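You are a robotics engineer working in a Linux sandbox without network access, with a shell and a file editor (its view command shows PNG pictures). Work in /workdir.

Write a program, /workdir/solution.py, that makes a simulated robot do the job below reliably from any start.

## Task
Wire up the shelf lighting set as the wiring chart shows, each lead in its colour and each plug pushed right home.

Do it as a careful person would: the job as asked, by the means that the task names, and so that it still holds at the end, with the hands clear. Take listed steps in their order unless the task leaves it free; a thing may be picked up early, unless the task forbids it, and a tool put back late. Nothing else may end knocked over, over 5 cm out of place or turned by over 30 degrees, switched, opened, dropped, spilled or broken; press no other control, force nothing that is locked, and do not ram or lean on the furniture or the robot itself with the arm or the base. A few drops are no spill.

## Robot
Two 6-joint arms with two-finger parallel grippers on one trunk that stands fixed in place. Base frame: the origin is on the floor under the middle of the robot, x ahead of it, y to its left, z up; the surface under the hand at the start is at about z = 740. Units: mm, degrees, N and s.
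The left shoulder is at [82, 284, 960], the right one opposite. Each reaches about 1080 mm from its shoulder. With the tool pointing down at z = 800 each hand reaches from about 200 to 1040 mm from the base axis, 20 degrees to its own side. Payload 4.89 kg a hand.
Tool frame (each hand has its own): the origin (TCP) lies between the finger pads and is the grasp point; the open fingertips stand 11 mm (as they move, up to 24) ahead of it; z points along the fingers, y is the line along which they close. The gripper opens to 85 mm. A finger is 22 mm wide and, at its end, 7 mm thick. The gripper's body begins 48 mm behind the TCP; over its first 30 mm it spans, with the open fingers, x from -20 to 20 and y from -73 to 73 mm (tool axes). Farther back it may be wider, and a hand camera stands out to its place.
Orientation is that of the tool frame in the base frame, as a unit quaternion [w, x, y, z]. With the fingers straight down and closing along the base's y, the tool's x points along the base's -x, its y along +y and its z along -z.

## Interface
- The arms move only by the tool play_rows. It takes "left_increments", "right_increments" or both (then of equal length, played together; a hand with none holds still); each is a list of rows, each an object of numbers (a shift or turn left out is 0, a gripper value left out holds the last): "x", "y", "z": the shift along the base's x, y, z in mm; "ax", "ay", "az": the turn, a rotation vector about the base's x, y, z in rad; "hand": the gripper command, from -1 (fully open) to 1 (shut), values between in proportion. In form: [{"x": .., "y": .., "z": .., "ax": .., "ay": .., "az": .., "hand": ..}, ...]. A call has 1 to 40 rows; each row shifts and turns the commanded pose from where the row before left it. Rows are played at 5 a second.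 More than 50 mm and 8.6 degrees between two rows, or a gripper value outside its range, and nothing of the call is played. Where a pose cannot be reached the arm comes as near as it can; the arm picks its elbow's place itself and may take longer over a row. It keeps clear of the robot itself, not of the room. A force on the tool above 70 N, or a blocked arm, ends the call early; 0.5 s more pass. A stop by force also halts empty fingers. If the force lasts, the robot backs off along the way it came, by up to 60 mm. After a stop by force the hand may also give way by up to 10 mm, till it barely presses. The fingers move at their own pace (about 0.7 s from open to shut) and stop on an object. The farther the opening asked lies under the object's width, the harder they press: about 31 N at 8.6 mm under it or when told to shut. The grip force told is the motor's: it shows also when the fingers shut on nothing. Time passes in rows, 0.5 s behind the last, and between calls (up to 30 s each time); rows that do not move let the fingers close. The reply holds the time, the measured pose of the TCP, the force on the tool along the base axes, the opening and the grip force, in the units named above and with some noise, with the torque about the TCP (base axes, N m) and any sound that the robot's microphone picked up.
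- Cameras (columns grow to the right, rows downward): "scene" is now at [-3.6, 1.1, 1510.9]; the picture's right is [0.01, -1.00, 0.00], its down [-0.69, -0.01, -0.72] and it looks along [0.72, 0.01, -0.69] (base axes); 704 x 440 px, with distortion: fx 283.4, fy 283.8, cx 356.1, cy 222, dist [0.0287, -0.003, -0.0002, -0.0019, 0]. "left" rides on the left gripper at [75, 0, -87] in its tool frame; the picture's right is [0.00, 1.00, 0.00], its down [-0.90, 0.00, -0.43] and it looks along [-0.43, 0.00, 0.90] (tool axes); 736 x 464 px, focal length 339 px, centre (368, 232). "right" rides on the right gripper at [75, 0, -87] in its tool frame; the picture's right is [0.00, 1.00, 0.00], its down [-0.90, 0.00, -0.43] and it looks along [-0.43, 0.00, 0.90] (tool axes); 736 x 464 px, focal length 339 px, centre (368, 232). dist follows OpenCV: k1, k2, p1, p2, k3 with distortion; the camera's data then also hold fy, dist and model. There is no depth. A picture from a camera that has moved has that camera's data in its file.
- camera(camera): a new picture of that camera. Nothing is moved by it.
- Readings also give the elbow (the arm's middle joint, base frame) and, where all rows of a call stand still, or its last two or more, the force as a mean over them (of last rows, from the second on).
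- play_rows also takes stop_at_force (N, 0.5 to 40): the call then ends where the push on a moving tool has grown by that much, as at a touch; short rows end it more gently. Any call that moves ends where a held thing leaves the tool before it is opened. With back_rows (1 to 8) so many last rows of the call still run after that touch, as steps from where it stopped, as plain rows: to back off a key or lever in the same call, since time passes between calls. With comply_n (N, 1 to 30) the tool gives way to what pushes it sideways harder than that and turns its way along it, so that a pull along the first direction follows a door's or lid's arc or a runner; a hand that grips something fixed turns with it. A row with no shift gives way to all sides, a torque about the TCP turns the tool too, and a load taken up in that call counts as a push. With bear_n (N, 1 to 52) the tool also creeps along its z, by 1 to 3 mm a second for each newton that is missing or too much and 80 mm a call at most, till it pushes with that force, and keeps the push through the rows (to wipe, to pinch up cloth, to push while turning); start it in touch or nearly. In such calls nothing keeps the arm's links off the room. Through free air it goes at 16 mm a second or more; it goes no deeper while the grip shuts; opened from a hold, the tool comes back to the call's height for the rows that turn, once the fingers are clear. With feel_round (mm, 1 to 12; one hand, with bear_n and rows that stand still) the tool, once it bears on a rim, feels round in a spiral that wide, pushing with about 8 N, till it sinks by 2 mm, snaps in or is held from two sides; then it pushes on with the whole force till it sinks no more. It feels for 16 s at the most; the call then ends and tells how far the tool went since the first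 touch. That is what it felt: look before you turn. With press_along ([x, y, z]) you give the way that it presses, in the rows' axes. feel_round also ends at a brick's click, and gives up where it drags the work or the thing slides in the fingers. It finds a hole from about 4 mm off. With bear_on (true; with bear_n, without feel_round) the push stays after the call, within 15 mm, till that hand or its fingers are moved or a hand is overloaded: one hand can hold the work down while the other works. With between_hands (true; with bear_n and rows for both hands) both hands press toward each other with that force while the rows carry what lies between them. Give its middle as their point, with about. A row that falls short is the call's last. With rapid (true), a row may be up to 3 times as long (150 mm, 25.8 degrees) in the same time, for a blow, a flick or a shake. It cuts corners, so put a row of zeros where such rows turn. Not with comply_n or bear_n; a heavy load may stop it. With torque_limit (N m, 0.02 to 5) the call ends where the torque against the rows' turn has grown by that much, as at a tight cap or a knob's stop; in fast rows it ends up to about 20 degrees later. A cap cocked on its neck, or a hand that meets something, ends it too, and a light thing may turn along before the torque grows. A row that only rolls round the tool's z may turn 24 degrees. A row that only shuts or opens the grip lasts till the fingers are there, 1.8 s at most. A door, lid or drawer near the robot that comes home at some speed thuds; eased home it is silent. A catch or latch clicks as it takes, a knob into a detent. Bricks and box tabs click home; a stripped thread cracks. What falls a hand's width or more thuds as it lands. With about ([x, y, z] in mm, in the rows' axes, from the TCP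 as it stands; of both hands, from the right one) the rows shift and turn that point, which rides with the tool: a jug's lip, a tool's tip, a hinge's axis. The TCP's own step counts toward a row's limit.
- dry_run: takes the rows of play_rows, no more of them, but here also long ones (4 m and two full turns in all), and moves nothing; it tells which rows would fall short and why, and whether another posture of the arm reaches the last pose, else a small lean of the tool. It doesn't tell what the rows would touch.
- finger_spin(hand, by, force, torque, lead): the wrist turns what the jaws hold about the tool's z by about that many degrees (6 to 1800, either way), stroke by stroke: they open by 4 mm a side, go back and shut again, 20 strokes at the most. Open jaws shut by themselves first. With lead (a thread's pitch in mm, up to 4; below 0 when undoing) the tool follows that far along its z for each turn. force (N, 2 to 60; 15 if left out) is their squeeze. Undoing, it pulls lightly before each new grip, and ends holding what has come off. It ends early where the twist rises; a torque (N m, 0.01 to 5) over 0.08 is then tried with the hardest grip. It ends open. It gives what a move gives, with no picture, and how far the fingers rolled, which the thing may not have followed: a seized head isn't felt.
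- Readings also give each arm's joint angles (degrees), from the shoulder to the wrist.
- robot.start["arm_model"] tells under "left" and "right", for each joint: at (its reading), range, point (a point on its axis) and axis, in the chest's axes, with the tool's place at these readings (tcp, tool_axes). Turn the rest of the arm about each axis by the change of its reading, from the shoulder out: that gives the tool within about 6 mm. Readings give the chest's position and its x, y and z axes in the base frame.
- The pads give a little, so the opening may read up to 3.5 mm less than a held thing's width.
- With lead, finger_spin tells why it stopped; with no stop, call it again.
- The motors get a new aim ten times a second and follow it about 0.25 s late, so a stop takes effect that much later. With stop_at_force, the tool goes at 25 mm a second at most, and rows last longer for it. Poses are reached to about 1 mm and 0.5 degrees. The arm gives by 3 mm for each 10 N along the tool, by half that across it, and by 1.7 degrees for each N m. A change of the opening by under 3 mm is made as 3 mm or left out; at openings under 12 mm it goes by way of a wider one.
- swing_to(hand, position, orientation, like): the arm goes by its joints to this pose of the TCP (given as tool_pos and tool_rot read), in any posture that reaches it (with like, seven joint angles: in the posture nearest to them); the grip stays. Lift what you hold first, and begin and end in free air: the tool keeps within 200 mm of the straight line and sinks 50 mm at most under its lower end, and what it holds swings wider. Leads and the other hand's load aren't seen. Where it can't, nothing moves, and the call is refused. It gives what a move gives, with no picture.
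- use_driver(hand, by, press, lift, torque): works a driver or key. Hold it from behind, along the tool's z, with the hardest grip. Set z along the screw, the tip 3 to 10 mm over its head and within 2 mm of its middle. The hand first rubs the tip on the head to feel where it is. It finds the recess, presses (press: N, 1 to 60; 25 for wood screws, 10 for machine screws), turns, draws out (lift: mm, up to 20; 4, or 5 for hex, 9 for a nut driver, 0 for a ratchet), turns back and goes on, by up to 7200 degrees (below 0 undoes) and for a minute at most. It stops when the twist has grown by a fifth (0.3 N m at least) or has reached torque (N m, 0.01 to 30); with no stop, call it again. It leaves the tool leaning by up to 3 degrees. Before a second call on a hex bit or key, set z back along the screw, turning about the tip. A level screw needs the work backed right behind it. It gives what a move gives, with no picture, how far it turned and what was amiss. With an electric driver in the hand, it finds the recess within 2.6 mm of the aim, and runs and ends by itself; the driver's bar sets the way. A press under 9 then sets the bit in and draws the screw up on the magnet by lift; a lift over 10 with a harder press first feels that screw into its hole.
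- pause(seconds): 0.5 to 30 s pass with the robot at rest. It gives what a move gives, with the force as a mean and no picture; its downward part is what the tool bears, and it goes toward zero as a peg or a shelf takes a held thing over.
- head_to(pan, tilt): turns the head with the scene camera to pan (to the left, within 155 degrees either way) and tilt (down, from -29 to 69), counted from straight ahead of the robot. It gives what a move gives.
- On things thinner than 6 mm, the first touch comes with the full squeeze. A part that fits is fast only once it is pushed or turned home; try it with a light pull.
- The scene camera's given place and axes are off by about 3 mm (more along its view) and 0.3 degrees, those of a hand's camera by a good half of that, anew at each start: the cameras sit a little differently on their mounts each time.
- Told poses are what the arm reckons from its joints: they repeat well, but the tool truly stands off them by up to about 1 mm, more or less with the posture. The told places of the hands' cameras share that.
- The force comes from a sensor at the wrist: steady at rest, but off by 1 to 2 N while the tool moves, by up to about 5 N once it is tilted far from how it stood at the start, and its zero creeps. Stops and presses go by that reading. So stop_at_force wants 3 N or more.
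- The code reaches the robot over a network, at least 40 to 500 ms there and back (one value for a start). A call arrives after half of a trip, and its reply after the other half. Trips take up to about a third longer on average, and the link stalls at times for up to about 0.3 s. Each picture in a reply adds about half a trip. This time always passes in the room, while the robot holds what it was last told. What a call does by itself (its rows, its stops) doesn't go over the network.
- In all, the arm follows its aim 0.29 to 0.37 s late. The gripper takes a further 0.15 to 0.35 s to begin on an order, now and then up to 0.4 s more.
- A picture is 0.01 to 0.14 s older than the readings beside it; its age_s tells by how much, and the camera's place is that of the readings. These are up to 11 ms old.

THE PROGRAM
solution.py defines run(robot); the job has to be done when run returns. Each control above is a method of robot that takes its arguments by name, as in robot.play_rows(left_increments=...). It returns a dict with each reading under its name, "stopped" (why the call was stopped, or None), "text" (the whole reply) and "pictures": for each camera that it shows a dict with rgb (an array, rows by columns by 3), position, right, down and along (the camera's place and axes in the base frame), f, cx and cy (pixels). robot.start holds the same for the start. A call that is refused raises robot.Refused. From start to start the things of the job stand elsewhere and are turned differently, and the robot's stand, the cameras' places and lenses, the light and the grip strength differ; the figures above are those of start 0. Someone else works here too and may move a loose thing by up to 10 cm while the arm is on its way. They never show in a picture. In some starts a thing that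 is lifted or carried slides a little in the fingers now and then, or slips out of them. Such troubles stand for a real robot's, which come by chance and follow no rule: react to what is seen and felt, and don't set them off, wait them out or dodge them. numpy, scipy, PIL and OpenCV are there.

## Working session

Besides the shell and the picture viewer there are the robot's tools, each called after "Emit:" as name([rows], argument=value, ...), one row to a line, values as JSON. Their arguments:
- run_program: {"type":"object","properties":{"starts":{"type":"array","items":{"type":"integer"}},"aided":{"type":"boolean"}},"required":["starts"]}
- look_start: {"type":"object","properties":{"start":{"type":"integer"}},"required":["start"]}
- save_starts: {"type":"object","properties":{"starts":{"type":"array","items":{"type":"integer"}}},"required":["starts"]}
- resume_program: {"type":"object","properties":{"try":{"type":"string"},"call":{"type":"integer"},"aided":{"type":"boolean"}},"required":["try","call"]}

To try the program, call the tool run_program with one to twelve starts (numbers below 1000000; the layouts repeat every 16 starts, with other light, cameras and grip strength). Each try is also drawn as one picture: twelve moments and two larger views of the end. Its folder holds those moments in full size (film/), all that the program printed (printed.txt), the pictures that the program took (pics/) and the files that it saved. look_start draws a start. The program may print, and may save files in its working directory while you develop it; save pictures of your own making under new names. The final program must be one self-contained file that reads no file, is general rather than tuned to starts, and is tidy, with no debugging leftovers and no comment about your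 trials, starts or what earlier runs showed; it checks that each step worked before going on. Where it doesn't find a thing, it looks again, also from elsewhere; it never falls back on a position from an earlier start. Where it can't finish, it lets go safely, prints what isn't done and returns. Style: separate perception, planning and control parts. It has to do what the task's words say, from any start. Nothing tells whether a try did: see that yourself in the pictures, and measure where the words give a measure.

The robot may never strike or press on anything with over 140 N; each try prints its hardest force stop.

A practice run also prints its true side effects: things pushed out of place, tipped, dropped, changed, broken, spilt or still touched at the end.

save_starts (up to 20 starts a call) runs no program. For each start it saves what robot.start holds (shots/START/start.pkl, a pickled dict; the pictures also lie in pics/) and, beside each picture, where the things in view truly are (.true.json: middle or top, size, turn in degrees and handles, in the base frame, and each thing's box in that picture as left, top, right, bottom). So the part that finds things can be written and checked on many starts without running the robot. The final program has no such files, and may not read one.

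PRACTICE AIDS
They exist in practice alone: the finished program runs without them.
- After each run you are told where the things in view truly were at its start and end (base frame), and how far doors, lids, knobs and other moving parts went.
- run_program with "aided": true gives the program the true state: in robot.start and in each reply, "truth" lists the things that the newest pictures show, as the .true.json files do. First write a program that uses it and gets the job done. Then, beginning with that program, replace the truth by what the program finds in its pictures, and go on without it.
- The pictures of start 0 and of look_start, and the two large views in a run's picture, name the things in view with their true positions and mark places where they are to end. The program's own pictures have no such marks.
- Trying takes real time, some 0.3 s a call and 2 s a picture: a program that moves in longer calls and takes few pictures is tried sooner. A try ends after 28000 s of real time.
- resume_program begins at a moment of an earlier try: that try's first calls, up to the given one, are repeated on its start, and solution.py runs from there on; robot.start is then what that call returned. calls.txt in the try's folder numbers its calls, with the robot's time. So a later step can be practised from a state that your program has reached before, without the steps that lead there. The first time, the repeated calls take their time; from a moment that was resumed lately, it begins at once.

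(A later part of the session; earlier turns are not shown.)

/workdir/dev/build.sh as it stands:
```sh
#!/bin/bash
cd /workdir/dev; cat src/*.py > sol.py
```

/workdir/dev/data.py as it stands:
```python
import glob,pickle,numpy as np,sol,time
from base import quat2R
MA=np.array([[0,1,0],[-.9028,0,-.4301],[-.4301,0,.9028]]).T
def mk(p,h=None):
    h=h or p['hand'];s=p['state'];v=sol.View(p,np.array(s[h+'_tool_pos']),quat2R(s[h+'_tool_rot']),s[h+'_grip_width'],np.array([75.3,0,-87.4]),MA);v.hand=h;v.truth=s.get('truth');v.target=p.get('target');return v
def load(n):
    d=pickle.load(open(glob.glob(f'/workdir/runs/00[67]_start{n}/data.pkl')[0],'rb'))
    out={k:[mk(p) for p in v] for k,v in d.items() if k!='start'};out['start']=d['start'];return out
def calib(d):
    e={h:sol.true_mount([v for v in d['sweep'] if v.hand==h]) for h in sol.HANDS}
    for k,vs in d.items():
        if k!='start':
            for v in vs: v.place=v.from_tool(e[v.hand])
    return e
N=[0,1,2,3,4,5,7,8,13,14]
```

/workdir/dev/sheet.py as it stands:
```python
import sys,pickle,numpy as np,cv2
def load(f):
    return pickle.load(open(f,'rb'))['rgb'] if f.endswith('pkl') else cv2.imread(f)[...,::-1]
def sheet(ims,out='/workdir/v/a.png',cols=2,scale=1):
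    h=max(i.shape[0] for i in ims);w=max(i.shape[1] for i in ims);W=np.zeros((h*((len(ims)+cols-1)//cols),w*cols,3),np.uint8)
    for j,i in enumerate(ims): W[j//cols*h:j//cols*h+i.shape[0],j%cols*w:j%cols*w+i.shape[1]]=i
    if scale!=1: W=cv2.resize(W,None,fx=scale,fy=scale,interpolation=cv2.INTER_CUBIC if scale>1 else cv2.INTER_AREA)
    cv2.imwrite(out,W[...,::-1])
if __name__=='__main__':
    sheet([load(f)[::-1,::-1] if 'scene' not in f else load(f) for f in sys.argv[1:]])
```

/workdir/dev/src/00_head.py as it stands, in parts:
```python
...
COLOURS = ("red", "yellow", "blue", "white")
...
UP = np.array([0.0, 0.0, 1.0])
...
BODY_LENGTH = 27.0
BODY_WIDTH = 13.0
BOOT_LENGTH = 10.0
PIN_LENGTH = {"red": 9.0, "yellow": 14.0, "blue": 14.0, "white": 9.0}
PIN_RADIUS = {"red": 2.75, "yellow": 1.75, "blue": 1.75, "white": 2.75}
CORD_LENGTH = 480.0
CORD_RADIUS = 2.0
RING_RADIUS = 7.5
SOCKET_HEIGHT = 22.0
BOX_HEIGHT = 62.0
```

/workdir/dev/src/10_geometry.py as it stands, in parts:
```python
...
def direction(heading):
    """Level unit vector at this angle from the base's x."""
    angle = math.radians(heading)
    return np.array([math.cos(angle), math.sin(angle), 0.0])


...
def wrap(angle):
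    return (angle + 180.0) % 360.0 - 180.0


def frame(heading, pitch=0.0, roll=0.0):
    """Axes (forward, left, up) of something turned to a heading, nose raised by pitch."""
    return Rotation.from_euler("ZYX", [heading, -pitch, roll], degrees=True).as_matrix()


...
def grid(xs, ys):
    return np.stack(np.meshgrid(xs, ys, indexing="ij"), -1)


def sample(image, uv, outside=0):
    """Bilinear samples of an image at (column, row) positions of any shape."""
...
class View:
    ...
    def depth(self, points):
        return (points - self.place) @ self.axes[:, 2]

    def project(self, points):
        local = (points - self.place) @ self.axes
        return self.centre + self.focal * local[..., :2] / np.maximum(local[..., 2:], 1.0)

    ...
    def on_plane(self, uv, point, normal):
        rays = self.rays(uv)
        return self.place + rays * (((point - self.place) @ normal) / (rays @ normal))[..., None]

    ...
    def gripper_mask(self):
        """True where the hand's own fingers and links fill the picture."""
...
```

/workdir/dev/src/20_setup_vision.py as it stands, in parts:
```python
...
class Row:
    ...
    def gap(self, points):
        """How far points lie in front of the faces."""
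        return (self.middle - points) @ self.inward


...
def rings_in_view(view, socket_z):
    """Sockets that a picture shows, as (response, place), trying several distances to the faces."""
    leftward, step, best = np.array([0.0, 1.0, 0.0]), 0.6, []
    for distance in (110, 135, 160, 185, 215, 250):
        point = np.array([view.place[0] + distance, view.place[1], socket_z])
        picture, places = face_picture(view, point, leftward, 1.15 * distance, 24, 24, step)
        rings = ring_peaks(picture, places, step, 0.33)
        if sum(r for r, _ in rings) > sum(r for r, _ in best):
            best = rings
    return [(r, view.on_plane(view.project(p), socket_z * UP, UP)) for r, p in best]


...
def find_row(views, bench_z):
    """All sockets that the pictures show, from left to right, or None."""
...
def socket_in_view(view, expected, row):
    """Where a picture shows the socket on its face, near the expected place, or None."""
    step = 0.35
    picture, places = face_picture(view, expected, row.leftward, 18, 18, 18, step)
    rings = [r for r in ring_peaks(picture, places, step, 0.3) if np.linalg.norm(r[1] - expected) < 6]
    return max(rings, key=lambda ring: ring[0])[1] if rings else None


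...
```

View /workdir/v/a.png

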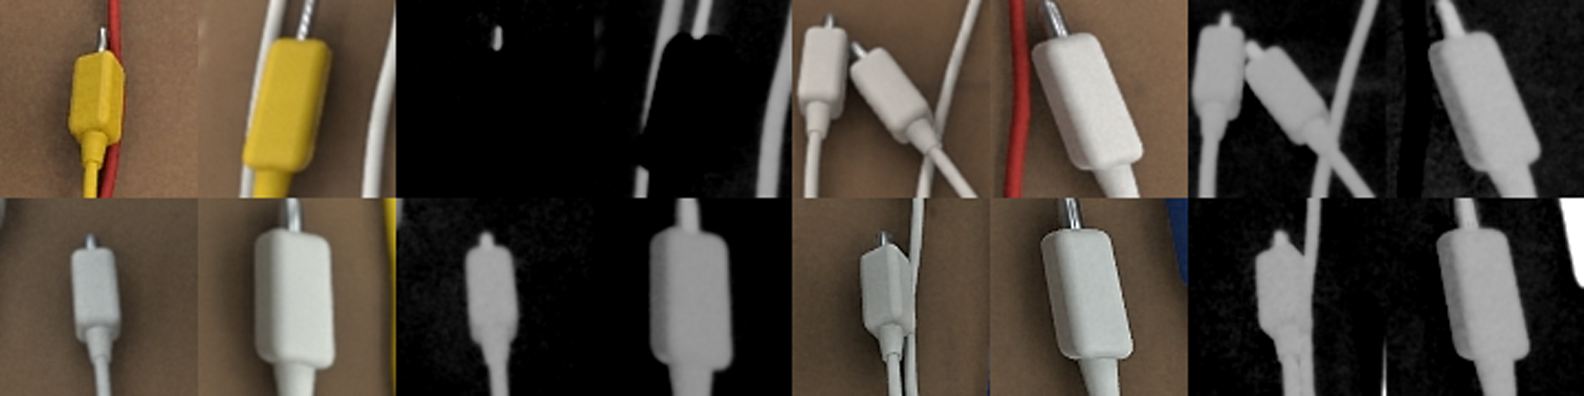

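```bash
cd /workdir/dev; sed -i 's/^SOCKET_HEIGHT = 22.0/SOCKET_HEIGHT = 23.8/' src/00_head.py; sed -i 's/ring_peaks(picture, places, step, 0.33)/ring_peaks(picture, places, step, 0.55)/; s/ring_peaks(picture, places, step, 0.3)/ring_peaks(picture, places, step, 0.45)/' src/20_setup_vision.py
cat > src/30_lead_vision.py <<'EOF'


# ======================================================================================
# Perception: plugs and leads
# ======================================================================================

# Each lead's red, green and blue as multiples of the bench's.
LEAD_TINTS = {"red": (1.46, 0.68, 0.83), "yellow": (1.68, 1.78, 0.75),
              "blue": (0.52, 1.0, 2.3), "white": (1.8, 2.24, 2.85)}


@dataclass
class Bench:
    """The bench top with the row of boxes on it; extent is [front x, right y, left y]."""
    z: float
    row: Row
    extent: np.ndarray = None

    def margin(self, points):
        """How far points lie inside the front and side edges."""
        if self.extent is None:
            return np.full(np.shape(points)[:-1], np.inf)
        x, y = points[..., 0], points[..., 1]
        return np.minimum(x - self.extent[0], np.minimum(y - self.extent[1], self.extent[2] - y))


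class Look:
    """A view split into how much each lead colour covers each pixel."""

    def __init__(self, view, bench):
        self.view = view
        height, width = view.rgb.shape[:2]
        floor = view.on_plane(grid(np.arange(0, height, 2), np.arange(0, width, 2))[..., ::-1], bench.z * UP, UP)
        ahead = (view.depth(floor) > 0) & (bench.row.gap(floor) > 1) & (bench.margin(floor) > 2)
        self.gripper = view.gripper_mask()
        self.on_bench = np.kron(ahead, np.ones((2, 2), bool))[:height, :width] & ~self.gripper
        rgb = cv2.GaussianBlur(view.rgb.astype(np.float32), (0, 0), 0.6) + 4
        pixels = rgb[::3, ::3][self.on_bench[::3, ::3]]
        brown = pixels[(pixels[:, 0] > 1.25 * pixels[:, 2]) & (pixels[:, 0] < 2.4 * pixels[:, 2])]
        relative = rgb / np.median(brown if len(brown) > 50 else rgb.reshape(-1, 3), axis=0)
        red, blue = np.log(relative[..., 0] / relative[..., 1]), np.log(relative[..., 2] / relative[..., 1])
        self.brightness = relative[..., 1]
        self.wood = np.hypot(red, blue) < 0.13
        cool = blue - red
        near_blue = cv2.dilate((cool > 0.9).astype(np.uint8), np.ones((5, 5), np.uint8)) > 0
        near_blue &= (self.brightness < 1.4) | (cool > 0.9)
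        kinds = {"red": (red > 0.03) & (red > -1.2 * blue) & (cool < 0.1), "yellow": (blue < -0.03) & (red <= -1.2 * blue),
                 "blue": (cool > 0) & near_blue, "white": (cool > 0) & ~near_blue}
        self.cover = {}
        for colour, tint in LEAD_TINTS.items():
            wood, lead = np.moveaxis(relative @ np.linalg.pinv(np.array([(1, 1, 1), tint], np.float32)), -1, 0)
            share = lead / np.maximum(lead + np.maximum(wood, 0), 1e-3)
            self.cover[colour] = (np.clip((share - 0.08) / 0.72, 0, 1) * kinds[colour]).astype(np.float32)
        self.anything = np.minimum(sum(self.cover.values()), 1)

    def telling(self, colour):
        """Where the picture can tell this colour from what lies behind it."""
        return self.on_bench if colour == "white" else ~self.gripper


@dataclass(eq=False)
class Plug:
    """A plug: the middle of its body and the way its pin points; socket is where it is seated."""
    colour: str
    centre: np.ndarray
    heading: float
    pitch: float = 0.0
    roll: float = 0.0
    doubt: float = 0.0
    socket: Socket = None

    @property
    def axes(self):
        return frame(self.heading, self.pitch, self.roll)

    def along(self, distance):
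        return self.centre + distance * self.axes[:, 0]

    @property
    def tail(self):
        return self.along(-BODY_LENGTH / 2 - BOOT_LENGTH)

    @property
    def tip(self):
        return self.along(BODY_LENGTH / 2 + PIN_LENGTH[self.colour])


def seated_plug(socket, row):
    return Plug(socket.colour, socket.point - BODY_LENGTH / 2 * row.inward, row.heading, socket=socket)


def plug_parts(colour):
    """Points on the plug's three convex parts (body, boot and pin), in its own axes."""
    def circle(x, radius):
        angles = np.arange(16) * math.pi / 8
        return np.c_[np.full(16, x), radius * np.cos(angles), radius * np.sin(angles)]

    half, bevel = BODY_LENGTH / 2, 2.2
    rounds = np.array([d for d in itertools.product((0, 1), repeat=3) if any(d)], float)
    corner = np.array([half, BODY_WIDTH / 2, BODY_WIDTH / 2]) - bevel + bevel * rounds / np.linalg.norm(rounds, axis=1)[:, None]
    tip, radius = half + PIN_LENGTH[colour], PIN_RADIUS[colour]
    return (np.vstack([corner * signs for signs in itertools.product((-1, 1), repeat=3)]),
            np.vstack([circle(-half, 4.2), circle(-half - BOOT_LENGTH, 3.0)]),
            np.vstack([circle(half, radius), circle(tip - 0.5 * radius, radius), circle(tip, 0.5 * radius)]))


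PLUG_PARTS = {colour: plug_parts(colour) for colour in COLOURS}


def plug_hulls(view, plug):
    """Each part's outline in a picture: (its corners in the plug's axes, their pixels)."""
    hulls, axes = [], plug.axes
    for points in PLUG_PARTS[plug.colour]:
        uv = view.project(plug.centre + points @ axes.T)
        order = cv2.convexHull(uv.astype(np.float32), returnPoints=False).ravel()
        hulls.append((points[order], uv[order]))
    return hulls


def plug_mask(view, plug, grow=0):
    mask = np.zeros(view.rgb.shape[:2], np.uint8)
    for _, uv in plug_hulls(view, plug):
        cv2.fillConvexPoly(mask, (uv * 16).round().astype(np.int32), 1, shift=4)
    return cv2.dilate(mask, np.ones((2 * grow + 1,) * 2, np.uint8)) > 0


def plug_outline(view, plug):
    """Points round the plug's silhouette: in its own axes, their outward normals in the picture,
    and the number of the part that each belongs to."""
    hulls, found = plug_hulls(view, plug), []
    sides = []
    for _, uv in hulls:
        edges = np.roll(uv, -1, 0) - uv
        lengths = np.maximum(np.linalg.norm(edges, axis=1), 1e-9)
        sides.append((lengths, np.c_[edges[:, 1], -edges[:, 0]] / lengths[:, None]))
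    scale = view.focal / view.depth(plug.centre)
    for k, ((points, uv), (lengths, normals)) in enumerate(zip(hulls, sides)):
        run = np.r_[0, np.cumsum(lengths)]
        stops = np.arange(0, run[-1], 1.3 * scale)
        index = np.minimum(np.searchsorted(run, stops, "right") - 1, len(uv) - 1)
        share = ((stops - run[index]) / lengths[index])[:, None]
        local = points[index] * (1 - share) + np.roll(points, -1, 0)[index] * share
        pixels = uv[index] * (1 - share) + np.roll(uv, -1, 0)[index] * share
        keep = local[:, 0] > -BODY_LENGTH / 2 - BOOT_LENGTH + 1
        for j, (_, other) in enumerate(hulls):
            if j != k:
                keep &= (pixels @ sides[j][1].T - (other * sides[j][1]).sum(1)).max(1) > 0.8 * scale
        found.append((local[keep], normals[index][keep], np.full(keep.sum(), k)))
    return [np.concatenate(column) for column in zip(*found)]


def outline_misses(look, plug, reach, telling):
    """Per outline point, how far outward (mm) the picture's edge lies; NaN where none is in reach.
    Also gives the points, their normals, and whether the picture can tell and shows the plug there."""
    view = look.view
    local, normals, parts = plug_outline(view, plug)
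    scale = view.focal / view.depth(plug.centre)
    steps = np.linspace(-reach, reach, 25)
    pixels = view.project(plug.centre + local @ plug.axes.T)
    uv = pixels[:, None] + normals[:, None] * (steps * scale)[:, None]
    pin = parts == 2
    cover = np.where(pin[:, None], sample(look.cover["white"], uv), sample(look.cover[plug.colour], uv))
    beyond = pixels + normals * 0.8 * scale
    usable = np.where(pin, sample(telling["white"], beyond), sample(telling[plug.colour], beyond)) > 0.99
    falls = (cover[:, :-1] >= 0.5) & (cover[:, 1:] < 0.5)
    places = steps[:-1] + (steps[1] - steps[0]) * (cover[:, :-1] - 0.5) / np.maximum(cover[:, :-1] - cover[:, 1:], 1e-6)
    nearest = np.where(falls, np.abs(places), np.inf).argmin(1)
    misses = np.where(falls.any(1) & usable, places[np.arange(len(places)), nearest], np.nan)
    filled = sample(look.anything, pixels - normals * 1.1 * scale) > 0.4
    return misses, local, normals / scale, usable, filled


def moved_plug(plug, change):
    """The plug shifted along its level axes (forward, left, up) and turned (heading, pitch, roll)."""
    return Plug(plug.colour, plug.centre + frame(plug.heading) @ change[:3], plug.heading + change[3],
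                plug.pitch + change[4], plug.roll + change[5])


def fit_plug(looks, guess, leeway, starts=((0, 0, 0),), telling=None):
    """Fits the plug's shape to its outline in these looks. leeway is how far the guess may be off,
    as for moved_plug; starts are (forward, left, heading) changes to begin from. Gives the plug and
    the share of its outline that the pictures bear out."""
    leeway, results = np.asarray(leeway, float), []
    telling = telling or [{c: look.telling(c).astype(np.float32) for c in {"white", guess.colour}} for look in looks]
    for forward, left, turn in starts:
        change = np.array([forward, left, 0, turn, 0, 0], float)
        for reach in (5.0, 4.0, 3.0, 2.2, 1.6, 1.3, 1.2, 1.2):
            plug = moved_plug(guess, change)
            nudged = [moved_plug(guess, change + 0.1 * unit) for unit in np.eye(6)]
            placings = [(p.centre, p.axes.T) for p in [plug] + nudged]
            normal, right, tally = np.diag(leeway ** -2), -change / leeway ** 2, np.zeros(3)
            for look, tells in zip(looks, telling):
                misses, local, normals, usable, filled = outline_misses(look, plug, reach, tells)
                seen = ~np.isnan(misses)
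                uv = look.view.project(np.array([centre + local[seen] @ axes for centre, axes in placings]))
                jacobian = ((uv[1:] - uv[0]) * normals[seen]).sum(-1).T / 0.1
                weight = (1 + (misses[seen] / (0.35 * reach)) ** 2) ** -2 / 0.55 ** 2
                normal = normal + (jacobian.T * weight) @ jacobian
                right = right + (jacobian.T * weight) @ misses[seen]
                tally += (np.abs(misses[seen]) < 0.7).sum(), (usable & ~filled).sum(), usable.sum()
            change = change + np.linalg.solve(normal, right)
        results.append(((tally[0] - tally[1]) / max(tally[2], 25), change))
    quality, change = max(results, key=lambda r: r[0] - 0.004 * ((r[1] / leeway) ** 2).sum())
    return moved_plug(guess, change), float(quality)


def cord_room(look):
    """Per pixel, how deep it lies inside any lead's silhouette (pixels); large where it can't be told."""
    mask = (look.anything > 0.4) | look.gripper | (~look.on_bench & ~look.wood)
    fine = cv2.resize(np.where(mask, np.maximum(look.anything, 0.6), look.anything), None, fx=2, fy=2) > 0.45
    return cv2.resize(cv2.distanceTransform(fine.astype(np.uint8), cv2.DIST_L2, 3), mask.shape[::-1]) / 2


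def things_round(looks, plug, bench):
    """Points inside other cords and plugs that stand up round a plug, higher than a cord lying flat."""
    spread = np.arange(-34, 34.1, 1.25)
    local = np.stack(np.meshgrid(spread, spread, np.arange(4.8, 42, 1.25), indexing="ij"), -1).reshape(-1, 3)
    points = np.array([plug.centre[0], plug.centre[1], bench.z]) + local @ frame(plug.heading).T
    foreign = np.zeros(len(points), bool)
    for look in looks:
        view = look.view
        uv = view.project(points)
        inside = sample(cord_room(look), uv, 50) * view.depth(points) / view.focal > 1.35
        plain = (look.anything > 0.5) & look.on_bench & ~plug_mask(view, plug, 2)
        foreign = (foreign | (sample(plain.astype(np.float32), uv) > 0.5))[inside]
        points = points[inside]
    return points[foreign]


def plug_pattern(colour):
    """Places round a plug seen from above: on its body, on its boot, on its pin, and off it."""
    def patch(xs, ys):
        return np.array(list(itertools.product(xs, ys)), float)

    tip = BODY_LENGTH / 2 + PIN_LENGTH[colour]
    return (patch(np.linspace(-11.5, 11.5, 7), (-4.8, -2.4, 0, 2.4, 4.8)),
            np.vstack([patch((-16, -19), (-2, 2)), patch((-22, -25), (0,))]),
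            patch(np.linspace(17, tip - 2, 3), (0,)),
            np.vstack([patch((-9, -3, 3, 9), (-11.5, 11.5)), patch((18, 21), (-7.5, -5.5, 5.5, 7.5)),
                       patch((-19, -22, -26), (-7, 7)), patch((tip + 3.5, tip + 7), (-1.5, 1.5))]))


def plugs_in_look(look, colour, bench, ys):
    """Likely loose plugs of one colour between two y values, each with its doubt."""
    xs = np.arange(bench.extent[0] - 30, bench.row.middle[0] + 30)
    ys = np.arange(ys[0] - 45, ys[1] + 45)
    places = np.dstack([grid(xs, ys), np.full((len(xs), len(ys)), bench.z + BODY_WIDTH / 2 + 0.5)])
    uv = look.view.project(places)
    own, metal, anything = (sample(layer, uv) for layer in (look.cover[colour], look.cover["white"], look.anything))
    told = sample(look.telling(colour).astype(np.float32), uv)
    if colour == "white":
        own = own * np.clip((sample(look.brightness, uv) - 0.7) / 0.3, 0, 1)
    present = np.maximum(own * (0.35 + 0.65 * told), 0.55 * (anything - own))
    on_cost, pin_cost = -np.log(0.04 + 0.96 * present), -np.log(0.15 + 0.85 * np.maximum(metal, 0.5 * anything))
    off_cost = -np.log(1 - 0.8 * own * told)
    solid = (cv2.blur(own * told, (9, 9)) > 0.55) & (cv2.blur(np.minimum(anything, 1), (9, 9)) > 0.85)
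    solid &= (bench.row.gap(places) > 4) & (bench.margin(places) > -5)
    solid[:40], solid[-30:], solid[:, :45], solid[:, -45:] = False, False, False, False
    cells = np.argwhere(solid[::2, ::2]) * 2.0
    if not len(cells):
        return []
    body, boot, pin, off = plug_pattern(colour)

    def doubts(middles, headings):
        turn = np.radians(headings)[..., None]
        total = 0
        for pattern, cost, weight in ((body, on_cost, 0.5), (boot, on_cost, 0.6), (pin, pin_cost, 0.8), (off, off_cost, 0.5)):
            x = middles[..., :1] + np.cos(turn) * pattern[:, 0] - np.sin(turn) * pattern[:, 1]
            y = middles[..., 1:] + np.sin(turn) * pattern[:, 0] + np.cos(turn) * pattern[:, 1]
            total = total + weight * sample(cost.astype(np.float32), np.stack([y, x], -1)).sum(-1)
        return total

    headings = np.arange(0, 360, 10.0)
    table = doubts(cells[:, None], headings[None])
    fine = np.array(list(itertools.product((-1, 0, 1), (-1, 0, 1), (-5, -2.5, 0, 2.5, 5))))
    plugs = []
    while table.min() < 20 and len(plugs) < 12:
        k, j = np.unravel_index(table.argmin(), table.shape)
        tries = doubts(cells[k] + fine[:, :2], headings[j] + fine[:, 2])
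        best = fine[tries.argmin()]
        centre = np.r_[cells[k] + best[:2] + [xs[0], ys[0]], bench.z + BODY_WIDTH / 2]
        plugs.append(Plug(colour, centre, wrap(headings[j] + best[2]), doubt=float(tries.min())))
        offsets = (cells - cells[k]) @ frame(headings[j])[:2, :2]
        table[(np.abs(offsets[:, 0]) < 20) & (np.abs(offsets[:, 1]) < 9)] = np.inf
    return plugs


def overlapping(first, second):
    offset = (second.centre - first.centre) @ frame(first.heading)
    return abs(offset[0]) < 20 and abs(offset[1]) < 9


class BenchMap:
    """The bench in front of the boxes seen from above, one pixel a millimetre."""

    def __init__(self, looks, bench):
        middle = bench.row.middle
        self.looks, self.bench = looks, bench
        self.origin = np.array([middle[0] - 400, middle[1] - 700])
        cells = grid(np.arange(420.0), np.arange(1400.0)) + self.origin
        self.places = np.dstack([cells, np.full(cells.shape[:2], bench.z + CORD_RADIUS + 1)])
        self.cover = {colour: np.zeros(cells.shape[:2], np.float32) for colour in COLOURS}
        self.wood, self.seen = np.zeros(cells.shape[:2], bool), np.zeros(cells.shape[:2], bool)
        stations = np.array([look.view.place[1] for look in looks])
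        nearest = np.abs(cells[0, :, 1, None] - stations).min(1)
        self.strips = []
        for look, station in zip(looks, stations):
            columns = np.flatnonzero(np.abs(cells[0, :, 1] - station) < nearest + 5)
            strip = np.s_[:, columns[0]:columns[-1] + 1]
            self.strips.append(cells[0, columns[[0, -1]], 1])
            uv = look.view.project(self.places[strip])
            seen = sample((~look.gripper).astype(np.float32), uv) > 0.99
            self.seen[strip] |= seen
            self.wood[strip] |= seen & (sample(look.wood.astype(np.float32), uv) > 0.5)
            for colour in COLOURS:
                cover = sample(look.cover[colour], uv) * seen
                if colour == "white":
                    cover *= np.clip((sample(look.brightness, uv) - 0.8) / 0.4, 0, 1)
                self.cover[colour][strip] = np.maximum(self.cover[colour][strip], cover)
        self.known = self.seen & (bench.row.gap(self.places) > 1) & (bench.margin(self.places) > 0)
        for colour in COLOURS:
            self.cover[colour] *= self.known
        self.anything = np.minimum(sum(self.cover.values()), 1)

    def pixels(self, points):
        return (np.asarray(points)[..., :2] - self.origin)[..., ::-1]

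    def at(self, layer, points, outside=0):
        return sample(layer, self.pixels(points), outside)

    def bench_extent(self):
        """[front x, right y, left y] of the wooden top, as far as it was seen."""
        rows = np.flatnonzero(self.wood[:, 400:1000].mean(1) > 0.5)
        front = rows[0] if len(rows) else 100
        columns = np.flatnonzero(self.wood[front:front + 250].mean(0) > 0.4)
        sides = columns[[0, -1]] if len(columns) else np.array([0, 1399])
        return np.r_[self.origin[0] + front, self.origin[1] + sides]

    def plugs(self, colour, seated):
        """Likely loose plugs of one colour, the surest first."""
        found = [plug for look, (low, high) in zip(self.looks, self.strips)
                 for plug in plugs_in_look(look, colour, self.bench, (low - 10, high + 10))]
        kept = []
        for plug in sorted(found, key=lambda p: p.doubt):
            if not any(overlapping(other, plug) for other in kept + seated):
                kept.append(plug)
        return kept

    def shows_seated(self, plug):
        """Whether the nearest look shows this plug standing out of its socket."""
        look = min(self.looks, key=lambda look: abs(look.view.place[1] - plug.centre[1]))
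        points = plug.centre + np.array(list(itertools.product(np.linspace(-13, 1, 5), (-3, 0, 3), (0,)))) @ plug.axes.T
        uv = look.view.project(np.vstack([points, plug.along(-17), plug.along(-21)]))
        return bool(sample(look.cover[plug.colour], uv).mean() > 0.4 and sample(look.anything, uv).mean() > 0.85)


class Trace:
    """Follows a cord from a plug along all smooth ways that the map allows, for its whole length."""
    STEP = 6.0
    TURNS = np.radians([-26, -16, -9, -4, 0, 4, 9, 16, 26])
    TURN_COSTS = np.array([4.0, 1.7, 0.6, 0.12, 0, 0.12, 0.6, 1.7, 4.0])
    BEAM = 600
    LENGTH_SPREAD = 6.0

    def __init__(self, bench_map, costs, plug):
        self.origin = bench_map.origin
        start = cord_start(bench_map, plug)
        across = np.array([-2, -1, 0, 1, 2.0])
        points = np.repeat(start + across[:, None] * direction(plug.heading + 90)[:2], 5, 0)
        angles = np.radians(plug.heading + 180 + np.tile(across * 6, 5))
        totals = 0.1 * (np.repeat(across, 5) ** 2 + np.tile(across, 5) ** 2)
        self.steps = [(points, angles, totals, None)]
        for _ in range(round((CORD_LENGTH + 4 * self.LENGTH_SPREAD) / self.STEP)):
            angles = (angles[:, None] + self.TURNS).ravel()
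            parents = np.repeat(np.arange(len(points)), len(self.TURNS))
            stride = self.STEP * np.c_[np.cos(angles), np.sin(angles)]
            points = points[parents] + stride
            totals = (totals[:, None] + self.TURN_COSTS).ravel() + bench_map.at(
                costs, np.array([points, points - stride / 2]), 1.5).sum(0)
            order = np.argsort(totals)[:4 * self.BEAM]
            cells = np.c_[points[order] / 1.6, angles[order] % (2 * math.pi) / 0.12].astype(np.int64) % 4096
            keep = order[np.sort(np.unique(cells @ [1 << 24, 1 << 12, 1], return_index=True)[1])[:self.BEAM]]
            points, angles, totals = points[keep], angles[keep], totals[keep]
            self.steps.append((points, angles, totals, parents[keep]))

    def path(self, step, index):
        points = []
        for places, _, _, parents in self.steps[step::-1]:
            points.append(places[index])
            index = None if parents is None else parents[index]
        return np.array(points[::-1])

    def open_end(self):
        """(cost, path) of the best way of the cord's full length, wherever it ends."""
        step = round(CORD_LENGTH / self.STEP)
        return float(self.steps[step][2][0]), self.path(step, 0)

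    def to(self, bench_map, plug):
        """(cost, path) of the best way that ends in this plug's boot."""
        goal, best = cord_start(bench_map, plug), (np.inf, 0, 0)
        for step in range(len(self.steps) - 10, len(self.steps)):
            points, angles, totals, _ = self.steps[step]
            ahead, aside = ((goal - points) @ frame(plug.heading)[:2, :2]).T
            costs = (totals + (aside / 3) ** 2 + (np.maximum(np.abs(ahead) - self.STEP / 2, 0) / 2) ** 2
                     + (wrap(np.degrees(angles) - plug.heading) / 18) ** 2
                     + ((step * self.STEP + ahead - CORD_LENGTH) / self.LENGTH_SPREAD) ** 2)
            best = min(best, (float(costs.min()), step, int(costs.argmin())))
        return best[0], self.path(*best[1:])


def cord_start(bench_map, plug):
    """Where the map shows the end of a plug's boot."""
    if plug.socket is None:
        return plug.tail[:2]
    view = min((look.view for look in bench_map.looks), key=lambda view: abs(view.place[1] - plug.centre[1]))
    return view.on_plane(view.project(plug.tail), bench_map.places[0, 0], UP)[:2]


def cord_costs(bench_map, colour):
    """Per pixel, the cost of laying a cord of this colour over it."""
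    own = cv2.GaussianBlur(bench_map.cover[colour], (0, 0), 0.8)
    hidden = cv2.GaussianBlur(np.maximum(bench_map.anything - bench_map.cover[colour], 0.7 * ~bench_map.known), (0, 0), 1.0)
    return -np.log(np.clip(own / 0.8 + 0.6 * hidden, 0.1, 1)).astype(np.float32)


@dataclass(eq=False)
class Lead:
    """A lead with its one or two found ends; path runs from the first. sureness is by how much any
    other pairing of its first end fits worse."""
    colour: str
    ends: list
    path: np.ndarray
    sureness: float = 0.0


OPEN_END_COST = 28.0
LOST_LEAD_COST = 150.0


def pair_ends(ends, costs, count):
    """All ways to make up to count leads of these ends, as (cost, pairs), the best first. costs
    has (i, j) for two ends and (i, i) for a lead whose other end wasn't found."""
    ways = []

    def extend(free, pairs, total):
        if len(pairs) == count or not free:
            if all(ends[k].socket is None for k in free):
                ways.append((total + LOST_LEAD_COST * (count - len(pairs)), pairs))
            return
        first = free[0]
        if ends[first].socket is None:
            extend(free[1:], pairs, total)
        for other in free:
            if (first, other) in costs:
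                extend([k for k in free[1:] if k != other], pairs + [(first, other)], total + costs[first, other])

    extend(list(range(len(ends))), [], 0.0)
    return sorted(ways, key=lambda way: way[0])


def find_leads(bench_map, colour, count, seated, prejudice):
    """The leads of one colour. prejudice(a, b) is an added cost for pairing two ends."""
    loose = bench_map.plugs(colour, seated)
    wanted = 2 * count - len(seated)
    ends = seated + loose[:wanted] + [plug for plug in loose[wanted:wanted + 3] if plug.doubt < 14]
    layer = cord_costs(bench_map, colour)
    traces = [Trace(bench_map, layer, end) for end in ends]
    costs, paths = {}, {}
    for i, trace in enumerate(traces):
        cost, paths[i, i] = trace.open_end()
        costs[i, i] = cost + ends[i].doubt + OPEN_END_COST
        for j in range(i + 1, len(ends)):
            (there, path), (back, back_path) = trace.to(bench_map, ends[j]), traces[j].to(bench_map, ends[i])
            if min(there, back) < 130:
                costs[i, j] = min(there, back) + ends[i].doubt + ends[j].doubt + prejudice(ends[i], ends[j])
                paths[i, j] = path if there <= back else back_path[::-1]
    ways = pair_ends(ends, costs, count)
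    if not ways:
        return []
    leads = []
    for i, j in ways[0][1]:
        rival = next((total for total, pairs in ways if (i, j) not in pairs), np.inf)
        leads.append(Lead(colour, [ends[i]] if i == j else [ends[i], ends[j]], paths[i, j], rival - ways[0][0]))
    return leads
EOF
./build.sh; cat > viz.py <<'EOF'
import numpy as np,cv2,sol
PAL=[(255,0,255),(0,255,255),(0,255,0),(255,128,0)]
def mosaic(m):
    out=np.zeros(m.places.shape[:2]+(3,),np.uint8)
    for look,(a,b) in zip(m.looks,m.strips):
        s=np.s_[:,int(round(a-m.origin[1])):int(round(b-m.origin[1]))+1];out[s]=sol.sample(look.view.rgb,look.view.project(m.places[s]))
    return out
def draw(m,leads,extra=()):
    im=np.ascontiguousarray(mosaic(m)[::-1,::-1]);H,W=im.shape[:2]
    P=lambda p:(np.array([W-1,H-1])-m.pixels(p)).round().astype(np.int32);w=0
    for l in leads:
        c=PAL[w%4] if l.colour=='white' else (0,0,0);w+=l.colour=='white'
        for p in P(l.path): cv2.circle(im,tuple(int(x) for x in p),1,c,-1)
        for e in l.ends:
            cv2.arrowedLine(im,tuple(P(e.tail).tolist()),tuple(P(e.tip).tolist()),c,1)
            if e.socket is None: cv2.putText(im,'%.0f/%.0f'%(e.doubt,min(l.sureness,99)),tuple((P(e.centre)+[-10,-10]).tolist()),0,.38,(255,255,0),1)
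    for p in extra: cv2.circle(im,tuple(P(p).tolist()),6,(255,255,255),1)
    return im[:335,110:-110]
def outline(look,plug,S=4,r=40,pts=None):
    v=look.view;c=v.project(plug.centre).round().astype(int);r=int(r*v.focal/v.depth(plug.centre));S=S*60/r
    im=cv2.warpAffine(v.rgb,np.array([[-S,0,S*(c[0]+r)],[0,-S,S*(c[1]+r)]],float),(int(2*r*S),int(2*r*S)),flags=cv2.INTER_CUBIC)
    loc,n,_=sol.plug_outline(v,plug)
    for p in (c+r-v.project(plug.centre+loc@plug.axes.T))*S: cv2.circle(im,tuple(int(round(x)) for x in p),1,(0,255,0),-1)
    if pts is not None and len(pts):
        for p in (c+r-v.project(pts))*S: cv2.circle(im,tuple(int(round(x)) for x in p),0,(255,0,255),-1)
    return im
EOF
cat > t5.py <<'EOF'
from data import *
from sheet import sheet
import viz,sys
np.set_printoptions(precision=1,suppress=True,linewidth=200)
ims=[]
for n in N:
    d=load(n);calib(d);row=sol.find_row(d['sweep'],740);b=sol.Bench(740.,row);t0=time.time()
    m=sol.BenchMap([sol.Look(v,b) for v in d['survey']],b);b.extent=m.bench_extent();t1=time.time()
    m=sol.BenchMap([sol.Look(v,b) for v in d['survey']],b);t2=time.time()
    leads=[l for c in sol.COLOURS for l in sol.find_leads(m,c,4 if c=='white' else 1,[],lambda a,b:0)]
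    T={tuple(t['centre']):t for v in d['survey'] for t in v.truth};err=[];ok=0
    for l in leads:
        for e in l.ends:
            t=min((t for t in T.values() if 'plug' in t['name']),key=lambda t:np.linalg.norm(e.centre-t['centre']));err.append((e.tip+e.tail)/2-t['centre'])
        if len(l.ends)==2: ok+=any(max(min(np.linalg.norm(e.tail-c) for c in t['corners']) for e in l.ends)<8 for t in T.values() if 'lead' in t['name'])
    L=[np.linalg.norm(np.diff(np.vstack([l.ends[0].tail[:2],l.path[1:-1],l.ends[-1].tail[:2]]),axis=0),axis=1).sum() for l in leads]
    print(n,row.middle,b.extent,'t %.1f %.1f'%(t2-t1,time.time()-t2),'ok',ok,'err',np.abs(err).max(0)[:2],'sure',[int(min(99,l.sureness)) for l in leads],'L',np.round(L),'doubt',max(round(e.doubt) for l in leads for e in l.ends),[round(p.doubt) for p in m.plugs('white',[])[8:]])
    if n in (4,13,14): ims.append(viz.draw(m,leads))
    pickle.dump((row,b.extent),open(f'/tmp/row{n}.pkl','wb'))
sheet(ims,cols=1)
EOF
python3 t5.py
```

```text
0 [896.   36.5 763.8] [ 605.  -595.5  695.5] t 0.3 1.1 ok 6 err [ 64.1 172.9] sure [27, 27, 27, 23, 27, 26, 25] L [477. 477. 476. 473. 477. 475. 477.] doubt 3 []
1 [895.2 -13.8 763.8] [ 603.2 -645.8  647.2] t 0.2 1.1 ok 6 err [114.2  70.3] sure [27, 27, 27, 27, 27, 27, 26] L [477. 479. 478. 478. 479. 477. 474.] doubt 0 [16, 17]
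2 [894.4 -62.6 763.8] [ 603.4 -692.6  598.4] t 0.2 1.1 ok 6 err [124.4 120.1] sure [27, 27, 26, 27, 24, 23, 27] L [476. 478. 476. 478. 475. 475. 476.] doubt 5 [12]
3 [896.5  36.7 763.8] [ 604.5 -597.3  697.7] t 0.2 1.3 ok 6 err [181.5 118.8] sure [27, 27, 27, 27, 27, 27, 27] L [480. 481. 480. 478. 479. 479. 482.] doubt 0 []
4 [893.6  35.5 763.8] [ 603.6 -596.5  693.5] t 0.2 1.0 ok 6 err [168.5 116. ] sure [27, 27, 27, 24, 27, 27, 25] L [476. 477. 479. 474. 478. 476. 476.] doubt 3 []
5 [895.  -63.8 763.8] [ 604.  -692.8  598.2] t 0.2 1.2 ok 6 err [196.   71.4] sure [27, 27, 27, 27, 27, 26, 24] L [477. 477. 477. 476. 475. 475. 479.] doubt 3 [11, 11, 15]
7 [894.7 -63.2 763.8] [ 605.7 -695.2  597.8] t 0.2 1.1 ok 5 err [103.4  60.7] sure [27, 27, 27, 27, 28, 27, 27] L [478. 477. 477. 477. 946. 480. 480.] doubt 0 []
8 [895.2  35.8 763.8] [ 604.2 -596.2  694.8] t 0.2 1.0 ok 6 err [74.3 64.7] sure [27, 27, 27, 27, 26, 27, 27] L [476. 476. 477. 474. 475. 475. 476.] doubt 0 []
13 [895.9 236.6 763.8] [ 602.9 -395.4  895.6] t 0.2 1.1 ok 6 err [100.9 167.9] sure [27, 27, 27, 27, 27, 27, 22] L [476. 477. 475. 477. 475. 477. 475.] doubt 4 []
14 [896.5  36.5 763.8] [ 603.5 -597.5  697.5] t 0.2 1.1 ok 6 err [111.4 137. ] sure [27, 27, 27, 27, 20, 27, 27] L [478. 478. 479. 479. 476. 478. 478.] doubt 1 [12, 14, 17]
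```

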